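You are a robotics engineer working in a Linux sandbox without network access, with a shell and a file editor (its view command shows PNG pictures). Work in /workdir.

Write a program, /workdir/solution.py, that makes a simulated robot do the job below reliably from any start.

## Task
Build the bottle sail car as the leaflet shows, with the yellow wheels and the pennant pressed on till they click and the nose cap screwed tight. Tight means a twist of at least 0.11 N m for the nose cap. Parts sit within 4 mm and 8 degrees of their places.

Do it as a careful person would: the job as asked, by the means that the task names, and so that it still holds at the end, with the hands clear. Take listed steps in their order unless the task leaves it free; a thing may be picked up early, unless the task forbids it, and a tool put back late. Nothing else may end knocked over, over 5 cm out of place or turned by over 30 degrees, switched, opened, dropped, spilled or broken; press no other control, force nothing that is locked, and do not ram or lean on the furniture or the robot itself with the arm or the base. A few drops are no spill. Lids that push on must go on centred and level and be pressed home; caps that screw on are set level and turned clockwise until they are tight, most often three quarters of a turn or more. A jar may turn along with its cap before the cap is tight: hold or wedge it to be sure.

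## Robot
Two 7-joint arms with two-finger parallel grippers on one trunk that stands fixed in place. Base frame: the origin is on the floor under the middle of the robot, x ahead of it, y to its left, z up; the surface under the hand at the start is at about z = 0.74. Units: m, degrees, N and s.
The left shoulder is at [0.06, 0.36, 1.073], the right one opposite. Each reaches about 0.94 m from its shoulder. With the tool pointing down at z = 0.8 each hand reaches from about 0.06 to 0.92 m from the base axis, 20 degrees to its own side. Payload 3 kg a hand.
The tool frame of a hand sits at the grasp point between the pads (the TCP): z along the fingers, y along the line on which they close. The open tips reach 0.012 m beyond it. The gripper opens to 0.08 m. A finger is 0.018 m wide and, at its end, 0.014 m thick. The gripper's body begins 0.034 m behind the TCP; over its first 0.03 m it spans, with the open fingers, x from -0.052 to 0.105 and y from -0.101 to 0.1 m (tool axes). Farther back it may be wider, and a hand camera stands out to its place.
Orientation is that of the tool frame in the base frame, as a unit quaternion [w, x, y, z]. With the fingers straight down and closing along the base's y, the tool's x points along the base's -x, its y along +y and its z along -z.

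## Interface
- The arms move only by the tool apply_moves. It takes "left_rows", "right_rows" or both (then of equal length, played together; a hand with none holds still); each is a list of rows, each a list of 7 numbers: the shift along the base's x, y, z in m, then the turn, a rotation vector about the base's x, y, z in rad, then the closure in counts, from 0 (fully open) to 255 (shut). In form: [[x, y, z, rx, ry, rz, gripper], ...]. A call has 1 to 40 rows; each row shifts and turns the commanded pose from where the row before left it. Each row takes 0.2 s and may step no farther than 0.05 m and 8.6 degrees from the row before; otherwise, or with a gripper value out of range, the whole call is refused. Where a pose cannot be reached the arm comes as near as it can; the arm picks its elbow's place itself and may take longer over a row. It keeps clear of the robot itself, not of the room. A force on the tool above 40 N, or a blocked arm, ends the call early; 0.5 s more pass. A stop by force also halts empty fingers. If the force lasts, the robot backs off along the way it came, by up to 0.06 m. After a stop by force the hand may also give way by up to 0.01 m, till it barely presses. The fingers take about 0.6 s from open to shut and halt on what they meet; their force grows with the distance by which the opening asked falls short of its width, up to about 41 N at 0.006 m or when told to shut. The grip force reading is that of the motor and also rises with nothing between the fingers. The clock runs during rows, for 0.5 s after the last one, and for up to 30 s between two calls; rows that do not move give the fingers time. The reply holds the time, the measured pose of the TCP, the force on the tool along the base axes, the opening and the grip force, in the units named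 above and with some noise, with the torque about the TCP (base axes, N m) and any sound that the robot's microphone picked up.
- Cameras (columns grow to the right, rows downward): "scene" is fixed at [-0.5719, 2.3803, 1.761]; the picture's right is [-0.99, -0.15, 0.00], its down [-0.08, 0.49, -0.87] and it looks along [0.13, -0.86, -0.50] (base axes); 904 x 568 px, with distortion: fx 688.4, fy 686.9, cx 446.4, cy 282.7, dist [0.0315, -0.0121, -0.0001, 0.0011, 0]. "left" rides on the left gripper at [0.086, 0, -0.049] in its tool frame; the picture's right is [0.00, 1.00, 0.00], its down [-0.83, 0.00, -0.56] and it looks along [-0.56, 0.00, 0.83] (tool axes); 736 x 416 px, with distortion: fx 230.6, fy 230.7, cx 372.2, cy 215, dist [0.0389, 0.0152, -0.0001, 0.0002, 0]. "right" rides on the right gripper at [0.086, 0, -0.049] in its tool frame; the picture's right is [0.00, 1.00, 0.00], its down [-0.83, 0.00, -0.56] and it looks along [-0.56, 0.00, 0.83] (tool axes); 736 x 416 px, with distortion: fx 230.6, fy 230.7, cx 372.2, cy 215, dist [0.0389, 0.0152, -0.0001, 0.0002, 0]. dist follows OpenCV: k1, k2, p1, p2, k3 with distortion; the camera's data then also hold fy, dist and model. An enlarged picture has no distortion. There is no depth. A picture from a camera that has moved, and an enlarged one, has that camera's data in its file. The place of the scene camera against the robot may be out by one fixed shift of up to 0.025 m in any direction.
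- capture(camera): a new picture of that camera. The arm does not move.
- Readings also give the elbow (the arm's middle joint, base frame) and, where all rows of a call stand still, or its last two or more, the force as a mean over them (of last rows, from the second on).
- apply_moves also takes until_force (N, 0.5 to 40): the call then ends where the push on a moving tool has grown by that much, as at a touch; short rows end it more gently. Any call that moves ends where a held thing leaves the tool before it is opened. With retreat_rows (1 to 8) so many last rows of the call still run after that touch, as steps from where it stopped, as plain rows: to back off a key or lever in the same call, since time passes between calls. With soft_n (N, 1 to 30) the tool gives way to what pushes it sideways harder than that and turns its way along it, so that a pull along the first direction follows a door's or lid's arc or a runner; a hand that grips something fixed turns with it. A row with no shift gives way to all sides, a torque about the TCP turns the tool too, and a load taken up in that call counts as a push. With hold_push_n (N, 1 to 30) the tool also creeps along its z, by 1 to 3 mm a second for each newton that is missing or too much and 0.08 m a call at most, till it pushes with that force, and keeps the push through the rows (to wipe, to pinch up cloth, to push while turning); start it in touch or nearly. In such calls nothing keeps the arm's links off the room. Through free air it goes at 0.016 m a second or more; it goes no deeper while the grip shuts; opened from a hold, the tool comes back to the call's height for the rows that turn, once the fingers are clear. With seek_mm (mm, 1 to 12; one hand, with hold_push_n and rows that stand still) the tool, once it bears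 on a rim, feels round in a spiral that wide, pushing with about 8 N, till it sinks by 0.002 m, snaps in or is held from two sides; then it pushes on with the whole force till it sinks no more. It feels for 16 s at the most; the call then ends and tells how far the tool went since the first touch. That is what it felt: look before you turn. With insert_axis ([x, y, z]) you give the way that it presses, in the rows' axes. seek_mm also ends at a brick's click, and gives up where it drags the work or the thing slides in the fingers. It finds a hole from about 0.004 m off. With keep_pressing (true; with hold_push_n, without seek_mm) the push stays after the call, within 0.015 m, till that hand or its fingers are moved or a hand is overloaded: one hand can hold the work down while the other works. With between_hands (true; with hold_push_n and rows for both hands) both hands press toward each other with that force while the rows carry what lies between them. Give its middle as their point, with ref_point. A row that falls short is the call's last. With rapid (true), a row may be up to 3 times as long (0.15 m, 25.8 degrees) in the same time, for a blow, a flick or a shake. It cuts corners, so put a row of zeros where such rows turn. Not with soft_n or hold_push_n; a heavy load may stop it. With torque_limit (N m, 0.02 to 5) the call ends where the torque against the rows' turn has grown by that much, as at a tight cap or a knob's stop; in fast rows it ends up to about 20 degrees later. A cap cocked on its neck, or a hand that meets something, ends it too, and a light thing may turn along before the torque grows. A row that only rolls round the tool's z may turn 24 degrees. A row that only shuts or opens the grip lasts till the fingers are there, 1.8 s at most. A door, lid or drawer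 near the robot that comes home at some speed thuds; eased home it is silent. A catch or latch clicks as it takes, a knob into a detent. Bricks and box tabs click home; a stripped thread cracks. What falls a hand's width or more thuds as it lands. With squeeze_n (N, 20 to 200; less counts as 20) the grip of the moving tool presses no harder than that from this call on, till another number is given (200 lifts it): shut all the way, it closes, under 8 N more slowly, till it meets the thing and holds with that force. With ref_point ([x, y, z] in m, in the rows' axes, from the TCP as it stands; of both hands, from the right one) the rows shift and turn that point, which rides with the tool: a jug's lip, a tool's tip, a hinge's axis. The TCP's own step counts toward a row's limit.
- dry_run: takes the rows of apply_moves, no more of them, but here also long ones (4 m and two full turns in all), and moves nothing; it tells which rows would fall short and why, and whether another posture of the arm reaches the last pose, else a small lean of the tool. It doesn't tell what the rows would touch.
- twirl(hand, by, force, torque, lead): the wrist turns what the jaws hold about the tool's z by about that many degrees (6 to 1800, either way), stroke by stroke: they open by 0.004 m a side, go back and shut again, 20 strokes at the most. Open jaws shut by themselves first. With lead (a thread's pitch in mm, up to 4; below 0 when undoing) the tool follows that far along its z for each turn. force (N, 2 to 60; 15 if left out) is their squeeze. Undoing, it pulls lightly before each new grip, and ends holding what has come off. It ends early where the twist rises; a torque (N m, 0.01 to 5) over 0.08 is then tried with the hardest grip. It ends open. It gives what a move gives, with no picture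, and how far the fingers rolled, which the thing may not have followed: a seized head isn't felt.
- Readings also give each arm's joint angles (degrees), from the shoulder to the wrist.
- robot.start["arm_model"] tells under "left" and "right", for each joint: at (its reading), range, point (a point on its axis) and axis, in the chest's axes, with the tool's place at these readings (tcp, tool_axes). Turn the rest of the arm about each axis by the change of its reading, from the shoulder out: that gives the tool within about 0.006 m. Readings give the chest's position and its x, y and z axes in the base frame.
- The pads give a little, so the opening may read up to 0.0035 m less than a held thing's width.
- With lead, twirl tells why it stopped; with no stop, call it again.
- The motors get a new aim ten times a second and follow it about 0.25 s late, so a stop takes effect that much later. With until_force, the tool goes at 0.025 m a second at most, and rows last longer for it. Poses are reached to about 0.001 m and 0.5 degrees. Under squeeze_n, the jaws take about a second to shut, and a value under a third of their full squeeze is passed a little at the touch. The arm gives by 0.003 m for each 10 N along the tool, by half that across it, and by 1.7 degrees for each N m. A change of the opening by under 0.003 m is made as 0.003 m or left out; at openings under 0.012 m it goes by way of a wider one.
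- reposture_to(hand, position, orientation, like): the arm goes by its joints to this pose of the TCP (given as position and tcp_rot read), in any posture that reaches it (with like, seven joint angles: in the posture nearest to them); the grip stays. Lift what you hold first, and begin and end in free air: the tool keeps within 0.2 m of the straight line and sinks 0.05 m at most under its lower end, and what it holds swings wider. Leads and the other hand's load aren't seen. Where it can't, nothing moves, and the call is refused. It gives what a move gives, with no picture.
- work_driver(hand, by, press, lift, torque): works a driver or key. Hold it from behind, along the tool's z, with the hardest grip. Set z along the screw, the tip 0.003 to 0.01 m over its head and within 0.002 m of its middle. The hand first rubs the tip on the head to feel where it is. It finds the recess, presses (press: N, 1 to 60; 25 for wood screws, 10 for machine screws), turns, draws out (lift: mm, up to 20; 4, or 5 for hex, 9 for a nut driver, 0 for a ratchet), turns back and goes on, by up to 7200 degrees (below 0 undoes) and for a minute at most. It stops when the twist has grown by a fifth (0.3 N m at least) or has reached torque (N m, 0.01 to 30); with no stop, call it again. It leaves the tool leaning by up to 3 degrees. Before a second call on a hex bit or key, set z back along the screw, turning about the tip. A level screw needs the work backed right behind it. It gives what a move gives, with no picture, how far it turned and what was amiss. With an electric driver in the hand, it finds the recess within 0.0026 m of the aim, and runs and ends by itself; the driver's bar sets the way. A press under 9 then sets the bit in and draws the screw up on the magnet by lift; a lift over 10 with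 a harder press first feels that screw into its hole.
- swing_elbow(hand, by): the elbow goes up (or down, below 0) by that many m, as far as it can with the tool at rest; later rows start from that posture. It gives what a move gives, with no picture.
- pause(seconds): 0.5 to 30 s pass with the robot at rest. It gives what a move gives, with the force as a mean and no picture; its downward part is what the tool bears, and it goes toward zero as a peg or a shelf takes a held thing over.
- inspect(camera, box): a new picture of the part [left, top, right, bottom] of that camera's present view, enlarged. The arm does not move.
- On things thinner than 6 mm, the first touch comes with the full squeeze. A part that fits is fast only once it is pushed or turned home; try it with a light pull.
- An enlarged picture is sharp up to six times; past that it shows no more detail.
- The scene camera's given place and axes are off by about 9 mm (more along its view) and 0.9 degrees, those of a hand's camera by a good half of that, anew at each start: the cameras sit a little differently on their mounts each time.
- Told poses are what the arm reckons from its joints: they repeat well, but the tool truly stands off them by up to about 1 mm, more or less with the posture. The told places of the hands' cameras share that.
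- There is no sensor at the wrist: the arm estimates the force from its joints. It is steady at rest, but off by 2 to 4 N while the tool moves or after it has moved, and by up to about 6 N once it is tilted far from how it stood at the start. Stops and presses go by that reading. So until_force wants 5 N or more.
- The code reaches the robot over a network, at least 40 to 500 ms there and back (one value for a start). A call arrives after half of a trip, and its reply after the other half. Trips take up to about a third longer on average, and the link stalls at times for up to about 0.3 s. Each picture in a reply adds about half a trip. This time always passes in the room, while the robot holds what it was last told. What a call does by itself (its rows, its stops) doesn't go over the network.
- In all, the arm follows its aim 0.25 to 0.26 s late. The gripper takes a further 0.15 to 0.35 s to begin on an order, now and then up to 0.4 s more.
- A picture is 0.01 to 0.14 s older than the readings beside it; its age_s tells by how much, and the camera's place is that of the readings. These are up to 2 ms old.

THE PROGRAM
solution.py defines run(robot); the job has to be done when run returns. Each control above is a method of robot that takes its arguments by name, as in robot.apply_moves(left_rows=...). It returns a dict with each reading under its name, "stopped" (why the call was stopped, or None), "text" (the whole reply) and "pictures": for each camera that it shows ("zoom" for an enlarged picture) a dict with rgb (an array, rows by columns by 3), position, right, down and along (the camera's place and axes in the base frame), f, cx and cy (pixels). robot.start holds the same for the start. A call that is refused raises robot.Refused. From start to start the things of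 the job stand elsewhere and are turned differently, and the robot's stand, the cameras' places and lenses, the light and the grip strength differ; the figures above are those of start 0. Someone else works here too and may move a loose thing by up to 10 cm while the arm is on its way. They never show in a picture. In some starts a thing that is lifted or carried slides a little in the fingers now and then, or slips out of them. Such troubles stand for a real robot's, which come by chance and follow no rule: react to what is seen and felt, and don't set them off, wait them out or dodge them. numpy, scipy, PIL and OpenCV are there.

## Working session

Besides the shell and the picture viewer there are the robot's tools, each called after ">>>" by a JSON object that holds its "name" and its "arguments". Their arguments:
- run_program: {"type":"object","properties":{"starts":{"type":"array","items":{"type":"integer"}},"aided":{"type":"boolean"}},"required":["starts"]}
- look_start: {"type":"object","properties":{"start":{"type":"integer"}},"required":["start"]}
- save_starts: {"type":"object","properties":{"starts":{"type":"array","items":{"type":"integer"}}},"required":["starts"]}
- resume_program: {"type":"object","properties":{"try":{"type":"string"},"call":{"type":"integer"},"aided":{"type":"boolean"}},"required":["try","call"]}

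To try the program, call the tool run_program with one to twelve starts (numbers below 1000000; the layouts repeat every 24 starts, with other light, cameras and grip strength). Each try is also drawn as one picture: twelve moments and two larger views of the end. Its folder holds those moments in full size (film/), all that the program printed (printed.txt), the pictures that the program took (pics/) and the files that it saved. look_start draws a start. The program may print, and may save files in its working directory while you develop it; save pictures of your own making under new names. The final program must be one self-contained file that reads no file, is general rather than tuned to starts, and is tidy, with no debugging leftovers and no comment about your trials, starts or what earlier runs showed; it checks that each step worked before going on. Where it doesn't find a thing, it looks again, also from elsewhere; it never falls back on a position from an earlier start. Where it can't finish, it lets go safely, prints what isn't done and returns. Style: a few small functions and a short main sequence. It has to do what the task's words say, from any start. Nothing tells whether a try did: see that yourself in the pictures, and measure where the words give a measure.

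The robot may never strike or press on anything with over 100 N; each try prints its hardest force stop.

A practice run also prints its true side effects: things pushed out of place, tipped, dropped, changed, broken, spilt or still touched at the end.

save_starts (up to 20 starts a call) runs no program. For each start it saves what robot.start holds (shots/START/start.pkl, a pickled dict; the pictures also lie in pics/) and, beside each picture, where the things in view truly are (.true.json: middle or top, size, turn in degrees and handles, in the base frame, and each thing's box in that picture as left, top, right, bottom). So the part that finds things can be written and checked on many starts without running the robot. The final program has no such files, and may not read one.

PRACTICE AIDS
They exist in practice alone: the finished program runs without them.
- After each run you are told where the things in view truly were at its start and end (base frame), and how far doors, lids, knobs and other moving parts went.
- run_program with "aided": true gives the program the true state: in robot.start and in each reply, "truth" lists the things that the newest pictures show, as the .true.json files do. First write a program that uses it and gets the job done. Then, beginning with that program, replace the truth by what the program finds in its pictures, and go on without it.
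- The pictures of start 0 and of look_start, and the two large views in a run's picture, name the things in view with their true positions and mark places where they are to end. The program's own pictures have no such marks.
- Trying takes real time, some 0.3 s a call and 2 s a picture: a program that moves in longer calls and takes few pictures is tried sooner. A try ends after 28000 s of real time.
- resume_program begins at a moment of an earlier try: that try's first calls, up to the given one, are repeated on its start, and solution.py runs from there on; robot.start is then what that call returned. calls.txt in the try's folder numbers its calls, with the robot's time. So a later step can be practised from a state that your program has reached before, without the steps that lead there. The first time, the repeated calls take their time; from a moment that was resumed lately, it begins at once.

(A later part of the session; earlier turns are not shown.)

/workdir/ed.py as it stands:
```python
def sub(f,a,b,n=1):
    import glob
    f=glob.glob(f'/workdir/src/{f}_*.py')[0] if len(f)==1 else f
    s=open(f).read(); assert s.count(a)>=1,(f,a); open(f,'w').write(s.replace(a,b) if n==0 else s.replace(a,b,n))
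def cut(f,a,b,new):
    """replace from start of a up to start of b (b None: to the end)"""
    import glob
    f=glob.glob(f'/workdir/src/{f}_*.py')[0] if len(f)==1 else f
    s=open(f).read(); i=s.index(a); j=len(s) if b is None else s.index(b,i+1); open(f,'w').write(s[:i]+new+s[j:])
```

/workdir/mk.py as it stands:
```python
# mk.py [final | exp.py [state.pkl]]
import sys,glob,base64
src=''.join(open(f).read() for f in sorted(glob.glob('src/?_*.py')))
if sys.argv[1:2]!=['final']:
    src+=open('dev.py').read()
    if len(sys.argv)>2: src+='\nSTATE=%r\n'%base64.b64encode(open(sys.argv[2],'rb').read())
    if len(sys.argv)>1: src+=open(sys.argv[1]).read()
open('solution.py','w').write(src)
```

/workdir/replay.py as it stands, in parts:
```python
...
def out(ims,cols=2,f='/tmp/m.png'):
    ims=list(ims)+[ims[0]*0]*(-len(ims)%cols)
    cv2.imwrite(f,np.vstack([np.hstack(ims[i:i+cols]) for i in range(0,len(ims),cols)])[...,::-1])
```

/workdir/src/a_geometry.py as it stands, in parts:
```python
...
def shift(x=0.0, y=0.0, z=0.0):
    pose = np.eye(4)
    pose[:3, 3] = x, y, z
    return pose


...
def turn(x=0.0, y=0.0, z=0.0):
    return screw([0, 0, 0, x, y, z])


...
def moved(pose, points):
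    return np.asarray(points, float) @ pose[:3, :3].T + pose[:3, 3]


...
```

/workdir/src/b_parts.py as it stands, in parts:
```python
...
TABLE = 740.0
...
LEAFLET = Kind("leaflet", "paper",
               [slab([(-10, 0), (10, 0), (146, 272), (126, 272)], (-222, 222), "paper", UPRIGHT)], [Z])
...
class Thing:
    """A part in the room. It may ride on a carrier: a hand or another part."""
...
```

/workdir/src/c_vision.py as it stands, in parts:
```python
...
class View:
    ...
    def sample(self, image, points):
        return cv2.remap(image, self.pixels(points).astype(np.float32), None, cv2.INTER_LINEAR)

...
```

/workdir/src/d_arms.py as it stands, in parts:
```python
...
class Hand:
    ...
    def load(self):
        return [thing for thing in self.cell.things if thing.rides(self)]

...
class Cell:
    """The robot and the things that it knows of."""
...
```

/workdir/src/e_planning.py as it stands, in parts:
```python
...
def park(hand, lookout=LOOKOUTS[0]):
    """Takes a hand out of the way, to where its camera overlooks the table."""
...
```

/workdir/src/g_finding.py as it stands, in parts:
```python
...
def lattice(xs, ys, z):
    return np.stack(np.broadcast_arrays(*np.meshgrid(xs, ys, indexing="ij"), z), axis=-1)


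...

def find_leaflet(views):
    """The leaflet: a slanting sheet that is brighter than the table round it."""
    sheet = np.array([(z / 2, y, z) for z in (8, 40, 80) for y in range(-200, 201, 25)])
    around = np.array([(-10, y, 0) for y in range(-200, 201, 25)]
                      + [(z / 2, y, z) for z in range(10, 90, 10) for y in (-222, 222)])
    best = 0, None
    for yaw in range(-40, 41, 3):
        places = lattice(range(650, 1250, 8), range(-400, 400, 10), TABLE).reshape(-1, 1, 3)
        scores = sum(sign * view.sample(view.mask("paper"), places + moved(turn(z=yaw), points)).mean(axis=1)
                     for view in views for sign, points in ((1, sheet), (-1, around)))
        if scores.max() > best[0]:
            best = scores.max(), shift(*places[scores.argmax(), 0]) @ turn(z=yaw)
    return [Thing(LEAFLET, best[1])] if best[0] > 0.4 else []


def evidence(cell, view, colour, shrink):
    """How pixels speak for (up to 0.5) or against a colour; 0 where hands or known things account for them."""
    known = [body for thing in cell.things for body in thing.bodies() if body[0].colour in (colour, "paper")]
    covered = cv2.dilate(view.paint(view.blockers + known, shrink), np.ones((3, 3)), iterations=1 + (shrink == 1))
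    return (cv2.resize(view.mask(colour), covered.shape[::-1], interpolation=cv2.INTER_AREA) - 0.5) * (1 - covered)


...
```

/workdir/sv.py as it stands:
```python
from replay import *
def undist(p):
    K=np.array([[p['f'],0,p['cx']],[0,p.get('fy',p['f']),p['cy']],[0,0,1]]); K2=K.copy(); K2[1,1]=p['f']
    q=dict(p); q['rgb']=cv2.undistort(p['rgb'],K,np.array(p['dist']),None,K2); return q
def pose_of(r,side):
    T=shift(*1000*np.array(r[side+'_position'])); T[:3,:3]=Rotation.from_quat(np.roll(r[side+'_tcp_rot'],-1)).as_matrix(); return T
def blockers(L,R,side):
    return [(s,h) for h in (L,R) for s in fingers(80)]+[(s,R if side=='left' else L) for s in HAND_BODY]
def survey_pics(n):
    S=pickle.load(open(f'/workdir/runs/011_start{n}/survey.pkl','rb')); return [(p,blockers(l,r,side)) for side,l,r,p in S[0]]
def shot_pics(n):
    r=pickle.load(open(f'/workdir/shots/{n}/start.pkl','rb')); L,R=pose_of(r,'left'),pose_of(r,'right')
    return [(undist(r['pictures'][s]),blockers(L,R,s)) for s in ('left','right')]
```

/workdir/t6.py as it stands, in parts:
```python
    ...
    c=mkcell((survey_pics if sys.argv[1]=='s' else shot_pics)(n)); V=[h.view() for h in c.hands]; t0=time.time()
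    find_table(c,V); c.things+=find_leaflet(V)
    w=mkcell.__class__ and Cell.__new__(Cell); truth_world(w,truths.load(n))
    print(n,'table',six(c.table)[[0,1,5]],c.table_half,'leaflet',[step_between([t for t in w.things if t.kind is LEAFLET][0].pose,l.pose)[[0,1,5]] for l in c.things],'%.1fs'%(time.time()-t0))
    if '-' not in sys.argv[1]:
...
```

View /workdir/start0/pics/000_scene.png

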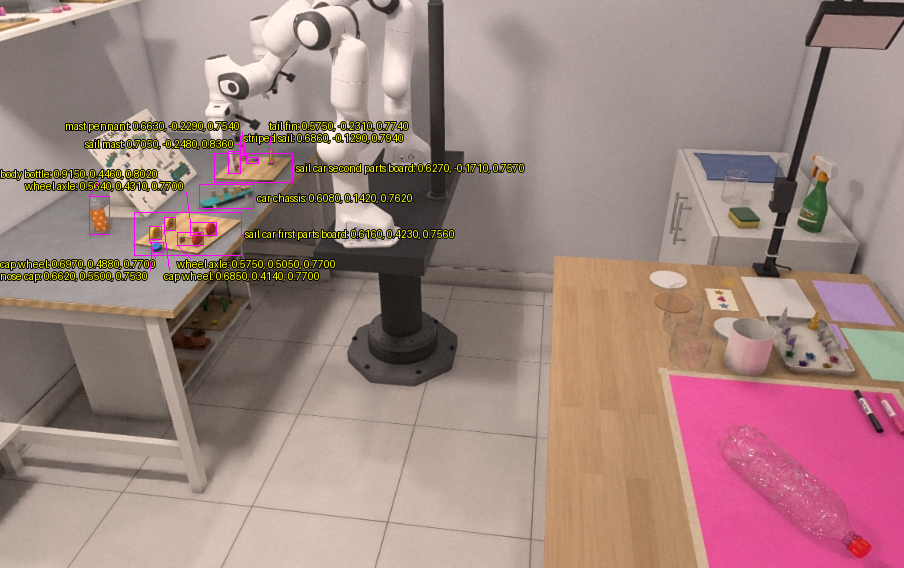

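```bash
cd /workdir && cat truths.py && sed -i "s/\[step_between(\[t for t in w.things if t.kind is LEAFLET\]\[0\].pose,l.pose)\[\[0,1,5\]\] for l in c.things\]/[step_between(t.pose,l.pose)[[0,1,5]] for l in c.things for t in w.all(LEAFLET)] or [six(l.pose) for l in c.things]/" t6.py && python t6.py s- 0 1 2 3 4 5
```

```text
import json,pickle
def load(s):
    out={}
    for c in ['scene','left','right']:
        d=json.load(open(f'shots/{s}/pics/000_{c}.true.json'))
        for t in d['things']:
            out[(t['name'],tuple(t['centre']))]=t
    return list(out.values())
if __name__=='__main__':
  for s in range(24):
    st=pickle.load(open(f'shots/{s}/start.pkl','rb'))
    print('==',s, st['left_position'], st['right_position'], st['chest position'])
    for t in sorted(load(s),key=lambda t:t['name']):
        print('  %-14s'%t['name'][-14:],t['centre'],t['size'],t['yaw'],t['tilt'],t['foot_top_z'])
0 table [445.9 221.1  -0.5] 375.0 leaflet [array([842., 130., 740.,   0.,   0.,   2.])] 2.6s
1 table [ 493.5 -294.3   -0.5] 440.0 leaflet [array([ 0.5, -2. , -1. ])] 2.5s
2 table [ 482.5 -169.2   -0.5] 475.0 leaflet [array([906.,  20., 740.,   0.,   0.,  -7.])] 2.4s
3 table [586. -70.   0.] 660.0 leaflet [array([1018.,   20.,  740.,    0.,    0.,  -10.])] 2.4s
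4 table [ 540. -110.    0.] 650.0 leaflet [array([1026.,  -10.,  740.,    0.,    0.,   23.])] 2.4s
5 table [531.7  39.6   0.5] 725.0 leaflet [array([1074.,   60.,  740.,    0.,    0.,  -28.])] 2.6s
```

View /tmp/m.png

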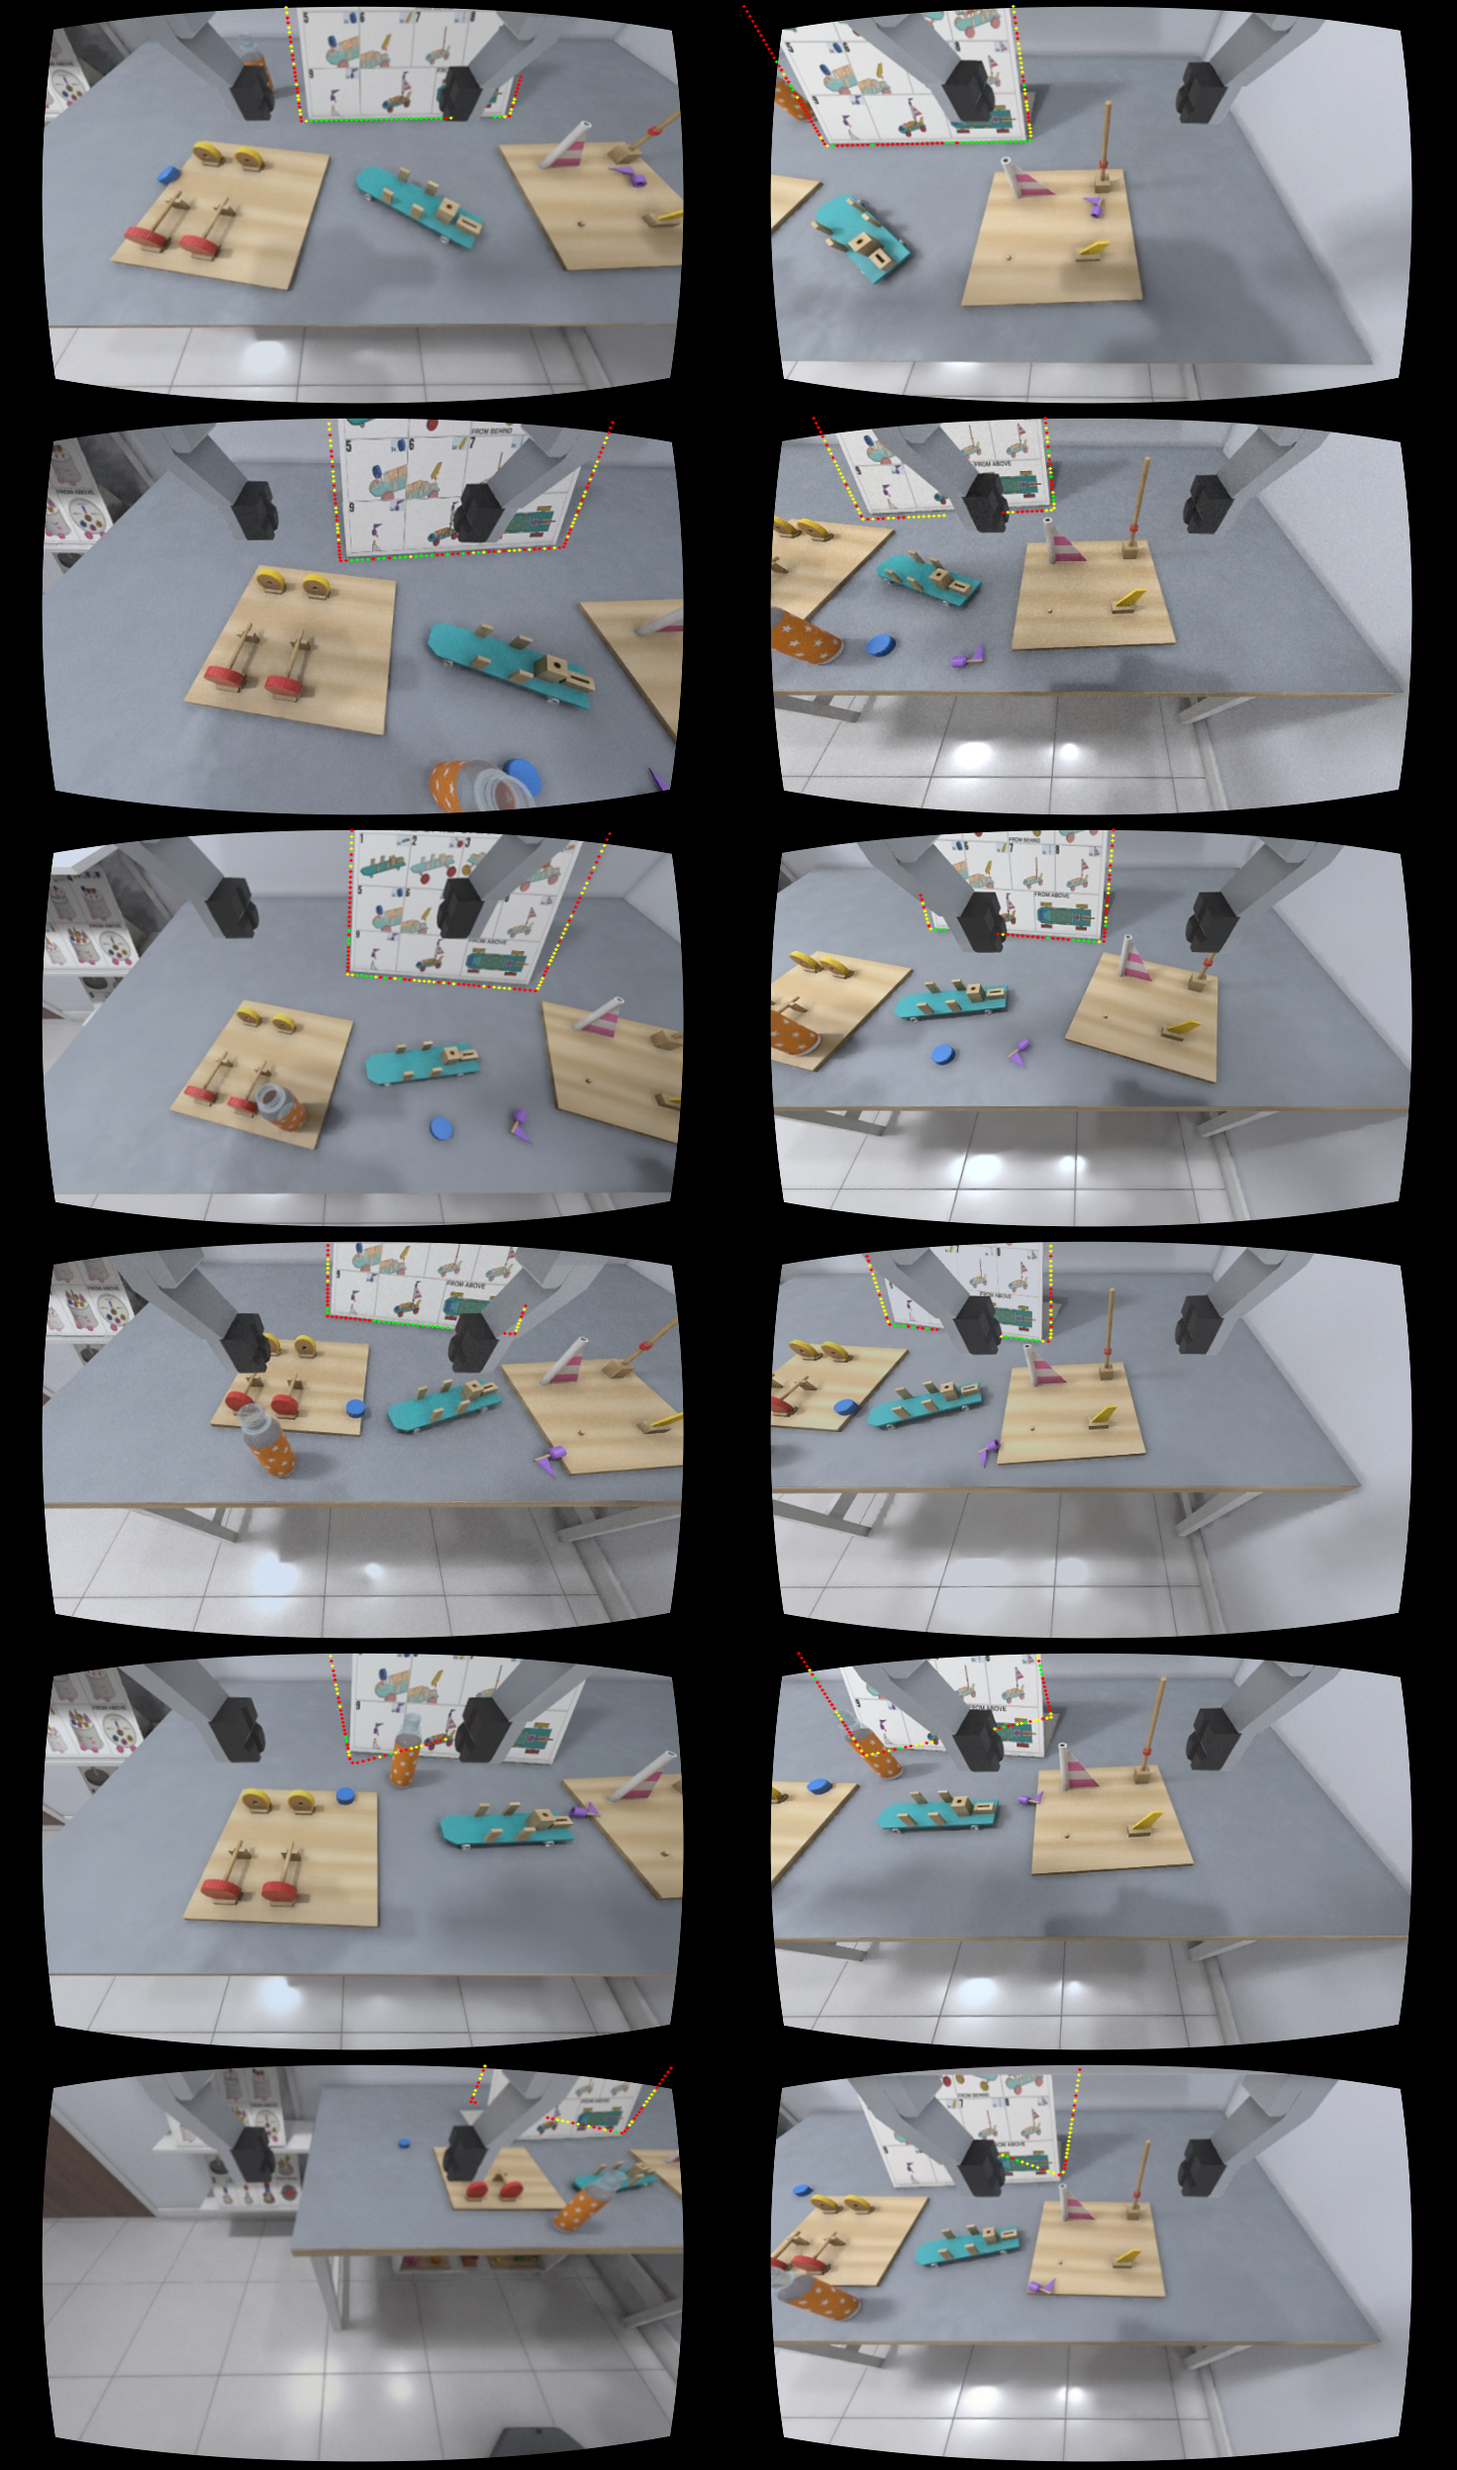

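```bash
cd /workdir && python - <<'E'
from ed import *
cut('g','def find_leaflet','def evidence','''def find_leaflet(cell, views):
    """Finds the leaflet: a slanting sheet that is brighter than the table round its foot."""
    rim = [(0, y, 0) for y in range(-200, 201, 20)] + [(z / 2, y, z) for z in range(20, 120, 20) for y in (-212, 212)]
    inward = np.array([(5, 0, 10) if z == 0 else (0, -np.sign(y) * 10, 0) for _, y, z in rim])
    seen = [evidence(cell, view, "paper", 1) for view in views]
    places, best = lattice(range(650, 1250, 8), range(-400, 400, 8), TABLE).reshape(-1, 1, 3), (0, None)
    for yaw in range(-39, 40, 3):
        inner, outer = (places + moved(turn(z=yaw), rim + side * inward) for side in (0.7, -1.5))
        scores = sum((view.sample(image, inner).clip(0) * view.sample(-image, outer).clip(0)).mean(axis=1)
                     for view, image in zip(views, seen))
        if scores.max() > best[0]:
            best = scores.max(), shift(*places[scores.argmax(), 0]) @ turn(z=yaw)
    if best[0] > 0.04:
        cell.things.append(Thing(LEAFLET, best[1]))


''')
sub('t6.py','c.things+=find_leaflet(V)','find_leaflet(c,V)')
E
time python t6.py s 0 1 2 3 4 5
```

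```text
0 table [441.2 141.2  -0.5] 725.0 leaflet [array([850., 128., 740.,   0.,   0.,   0.])] 2.3s
     chassis(999,999) axle(15,1) bottle(999,999) mast(999,999) fin(15,4) yellow wheel(999,999) yellow wheel(999,999) cap(999,999) pennant(13,11) 37.8s 48
1 table [492. -10.   0.] 730.0 leaflet [array([16.5,  4. , -3. ])] 2.0s
     chassis(999,999) axle(14,1) axle(15,0) mast(1112,93) yellow wheel(999,999) yellow wheel(999,999) pennant(6,10) 43.3s 46
2 table [490.  45.   0.] 735.0 leaflet [array([922.,  24., 740.,   0.,   0.,  -6.])] 2.0s
     chassis(999,999) bottle(999,999) mast(999,999) yellow wheel(999,999) yellow wheel(999,999) pennant(6,11) 35.8s 45
3 table [584.3 -14.8   1. ] 725.0 leaflet [array([1018.,   32.,  740.,    0.,    0.,  -15.])] 2.4s
     chassis(999,999) bottle(999,999) mast(999,999) fin(3,26) yellow wheel(999,999) yellow wheel(999,999) pennant(7,25) 50.9s 55
4 table [540.5 -60.3   0.5] 735.0 leaflet [array([962., -24., 740.,   0.,   0.,  -6.])] 2.1s
     bottle(999,999) mast(1141,88) sail(999,999) fin(9,16) yellow wheel(999,999) yellow wheel(999,999) 43.5s 52
5 table [536.4  40.3  -0.5] 725.0 leaflet [array([946.,  88., 740.,   0.,   0.,   3.])] 2.2s
     chassis(999,999) axle(17,4) bottle(999,999) mast(999,999) fin(999,999) yellow wheel(999,999) yellow wheel(999,999) cap(999,999) pennant(999,999) parts board(15,1) 55.7s 71
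real	4m29.109s
user	4m30.068s
sys	0m1.744s
```

View /tmp/m.png

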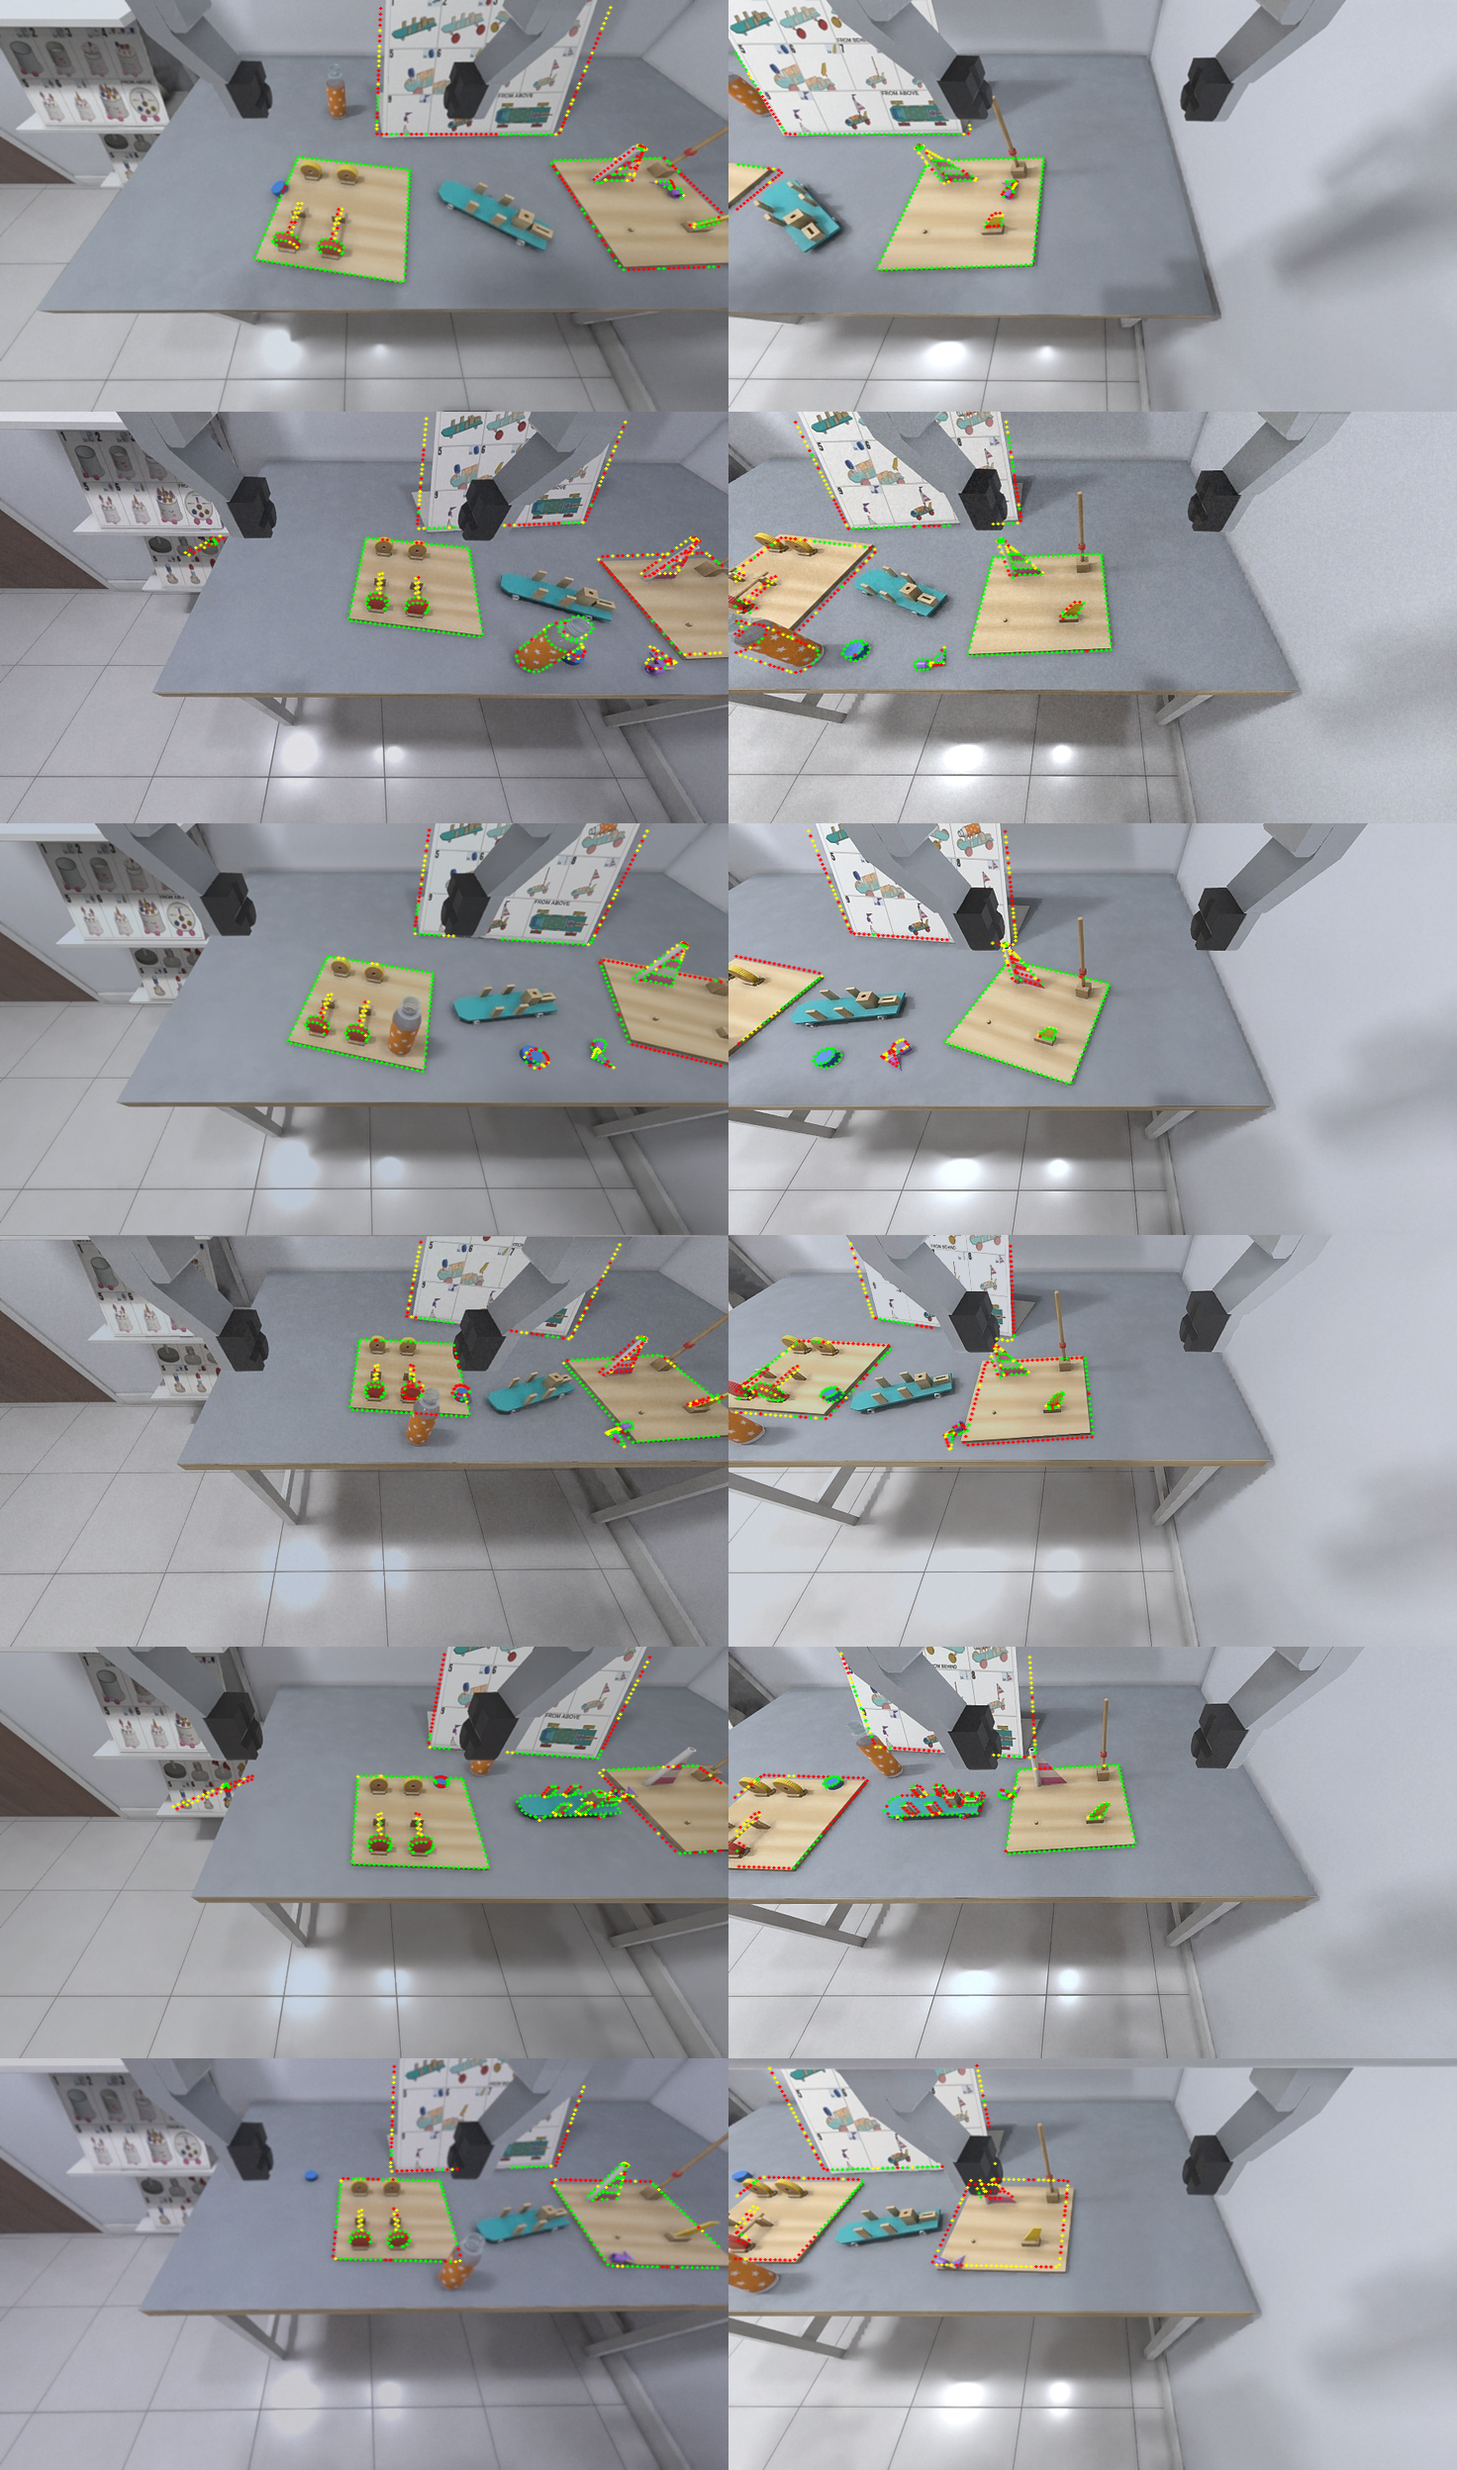

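```bash
cd /workdir && cat > e10.py <<'E'
def run(robot):
    cell=Cell(robot); rec={'truth':list(robot.start.get('truth',[]))}
    for h in cell.hands: park(h)
    for h in cell.hands:
        r=robot.inspect(camera=h.side,box=[0,0,736,416]); rec['truth']+=r.get('truth',[])
        xs=(0,1,2,3)
        tiles=[]
        for i in xs:
            for j in (1,2,3) :
                if (h.side=='left' and i==3 and j>2) or (h.side=='right' and i==0): continue
                p=robot.inspect(camera=h.side,box=[184*i,104*j-20-3*j,184*i+184,104*j+84-3*j])['pictures']['zoom']; tiles.append(p)
        rec[h.side]=dict(full=r['pictures']['zoom'],tiles=tiles,pose=h.pose)
    pickle.dump(rec,open('rec.pkl','wb'))
E
python mk.py e10.py && python - <<'E'
from sv import *
for n in range(2):
  for p,b in survey_pics(n)[:2]: print({k:v for k,v in p.items() if k!='rgb'})
E
```

```text
{'position': array([0.4, 0.4, 1.1]), 'right': array([-0.,  1., -0.]), 'down': array([0.8, 0. , 0.6]), 'along': array([ 0.6,  0. , -0.8]), 'f': 239.4, 'cx': 370.9, 'cy': 214.3, 'age_s': 0.036}
{'position': array([ 0.4, -0.4,  1.1]), 'right': array([-0.,  1.,  0.]), 'down': array([0.8, 0. , 0.6]), 'along': array([ 0.6,  0. , -0.8]), 'f': 239.4, 'cx': 370.9, 'cy': 214.3, 'age_s': 0.028}
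{'position': array([0.4, 0.4, 1.1]), 'right': array([0., 1., 0.]), 'down': array([ 0.8, -0. ,  0.6]), 'along': array([ 0.6, -0. , -0.8]), 'f': 239.4, 'cx': 370.9, 'cy': 214.3, 'age_s': 0.046}
{'position': array([ 0.4, -0.4,  1.1]), 'right': array([ 0.,  1., -0.]), 'down': array([0.8, 0. , 0.6]), 'along': array([ 0.6, -0. , -0.8]), 'f': 239.4, 'cx': 370.9, 'cy': 214.3, 'age_s': 0.052}
```

>>> {"name": "run_program", "arguments": {"starts": [24], "aided": true}}

```text
start 24: the program ran to its end; ended at 10 s after 24 calls; force stops 0; side effects: none; picture: runs/017_start24/film.png
truly, at the start (base frame, m): car chassis middle [0.608, 0.143, 0.762], turned -125.0 degrees; wheel axle middle [0.575, 0.505, 0.77], turned -99.0 degrees; wheel axle middle [0.563, 0.431, 0.77], turned -99.0 degrees; body bottle middle [0.915, 0.446, 0.802], turned -50.0 degrees; sail mast middle [0.705, -0.247, 0.836], turned -88.0 degrees; striped sail middle [0.686, -0.129, 0.794], turned -88.0 degrees; tail fin middle [0.575, -0.231, 0.774], turned -88.0 degrees; cap wheel middle [0.697, 0.488, 0.77], turned -99.0 degrees; cap wheel middle [0.685, 0.414, 0.77], turned -99.0 degrees; nose cap middle [0.662, 0.55, 0.753], turned -45.0 degrees; mast pennant middle [0.663, -0.229, 0.754], turned 71.0 degrees; sail car second parts board middle [0.627, -0.17, 0.757], turned -88.0 degrees; sail car first parts board middle [0.616, 0.423, 0.756], turned -99.0 degrees; leaflet middle [0.924, 0.127, 0.873], turned -88.0 degrees
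truly, at the end (base frame, m): car chassis middle [0.608, 0.143, 0.762], turned -125.0 degrees; wheel axle middle [0.575, 0.505, 0.77], turned -99.0 degrees; wheel axle middle [0.563, 0.431, 0.77], turned -99.0 degrees; body bottle middle [0.915, 0.446, 0.802], turned -50.0 degrees; sail mast middle [0.705, -0.247, 0.836], turned -88.0 degrees; striped sail middle [0.686, -0.129, 0.794], turned -88.0 degrees; tail fin middle [0.575, -0.231, 0.774], turned -88.0 degrees; cap wheel middle [0.697, 0.488, 0.77], turned -99.0 degrees; cap wheel middle [0.685, 0.414, 0.77], turned -99.0 degrees; nose cap middle [0.662, 0.55, 0.753], turned -45.0 degrees; mast pennant middle [0.663, -0.229, 0.754], turned 71.0 degrees; sail car first parts board middle [0.616, 0.423, 0.756], turned -99.0 degrees; sail car second parts board middle [0.627, -0.17, 0.757], turned -88.0 degrees
```

```bash
cd /workdir && cat > rec.py <<'E'
from sv import *
import glob
def mosaic(d):
    p=d['full']; Zm=4; big=cv2.resize(p['rgb'],None,fx=Zm,fy=Zm,interpolation=cv2.INTER_CUBIC)
    f=p['f']*Zm; cx,cy=(p['cx']+.5)*Zm-.5,(p['cy']+.5)*Zm-.5
    for t in d['tiles']:
        s=f/t['f']; A=np.array([[s,0,cx-s*t['cx']],[0,s,cy-s*t['cy']]]); sz=big.shape[1::-1]
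        w=cv2.warpAffine(t['rgb'],A,sz,flags=cv2.INTER_LINEAR); m=cv2.warpAffine(np.ones(t['rgb'].shape[:2],np.float32),A,sz)>.99
        big[m]=w[m]
    return dict(p,rgb=big,f=f,cx=cx,cy=cy)
def rec_pics(n):
    R=pickle.load(open(sorted(glob.glob(f'/workdir/runs/*_start{n}/rec.pkl'))[-1],'rb')); l,r=R['left']['pose'],R['right']['pose']
    T=list({t['name']+str(np.round(t['centre'],2)):t for t in R['truth']}.values())
    return [(R[s]['full'],blockers(l,r,s),mosaic(R[s])) for s in ('left','right')],T
E
python - <<'E'
from rec import *
P,T=rec_pics(24)
print([ (t['f'],t['cx'],t['cy']) for t in pickle.load(open('runs/017_start24/rec.pkl','rb'))['left']['tiles']], len(T))
out([cv2.resize(p[2]['rgb'][::-1,::-1],None,fx=.5,fy=.5,interpolation=cv2.INTER_AREA) for p in P],1)
E
```

```text
[(945.4, 1405.7, 523.7), (953.6, 1419.8, 132.1), (933.3, 1386.1, -240.9), (931.7, 745.1, 533.4), (925.4, 742.9, 132.1), (939.7, 747.1, -267.9), (932.5, 22.9, 533.9), (925.4, 25.4, 132.1), (941.3, 20.9, -269.1), (943.0, -639.7, 523.7), (951.1, -653.1, 132.2)] 14
```

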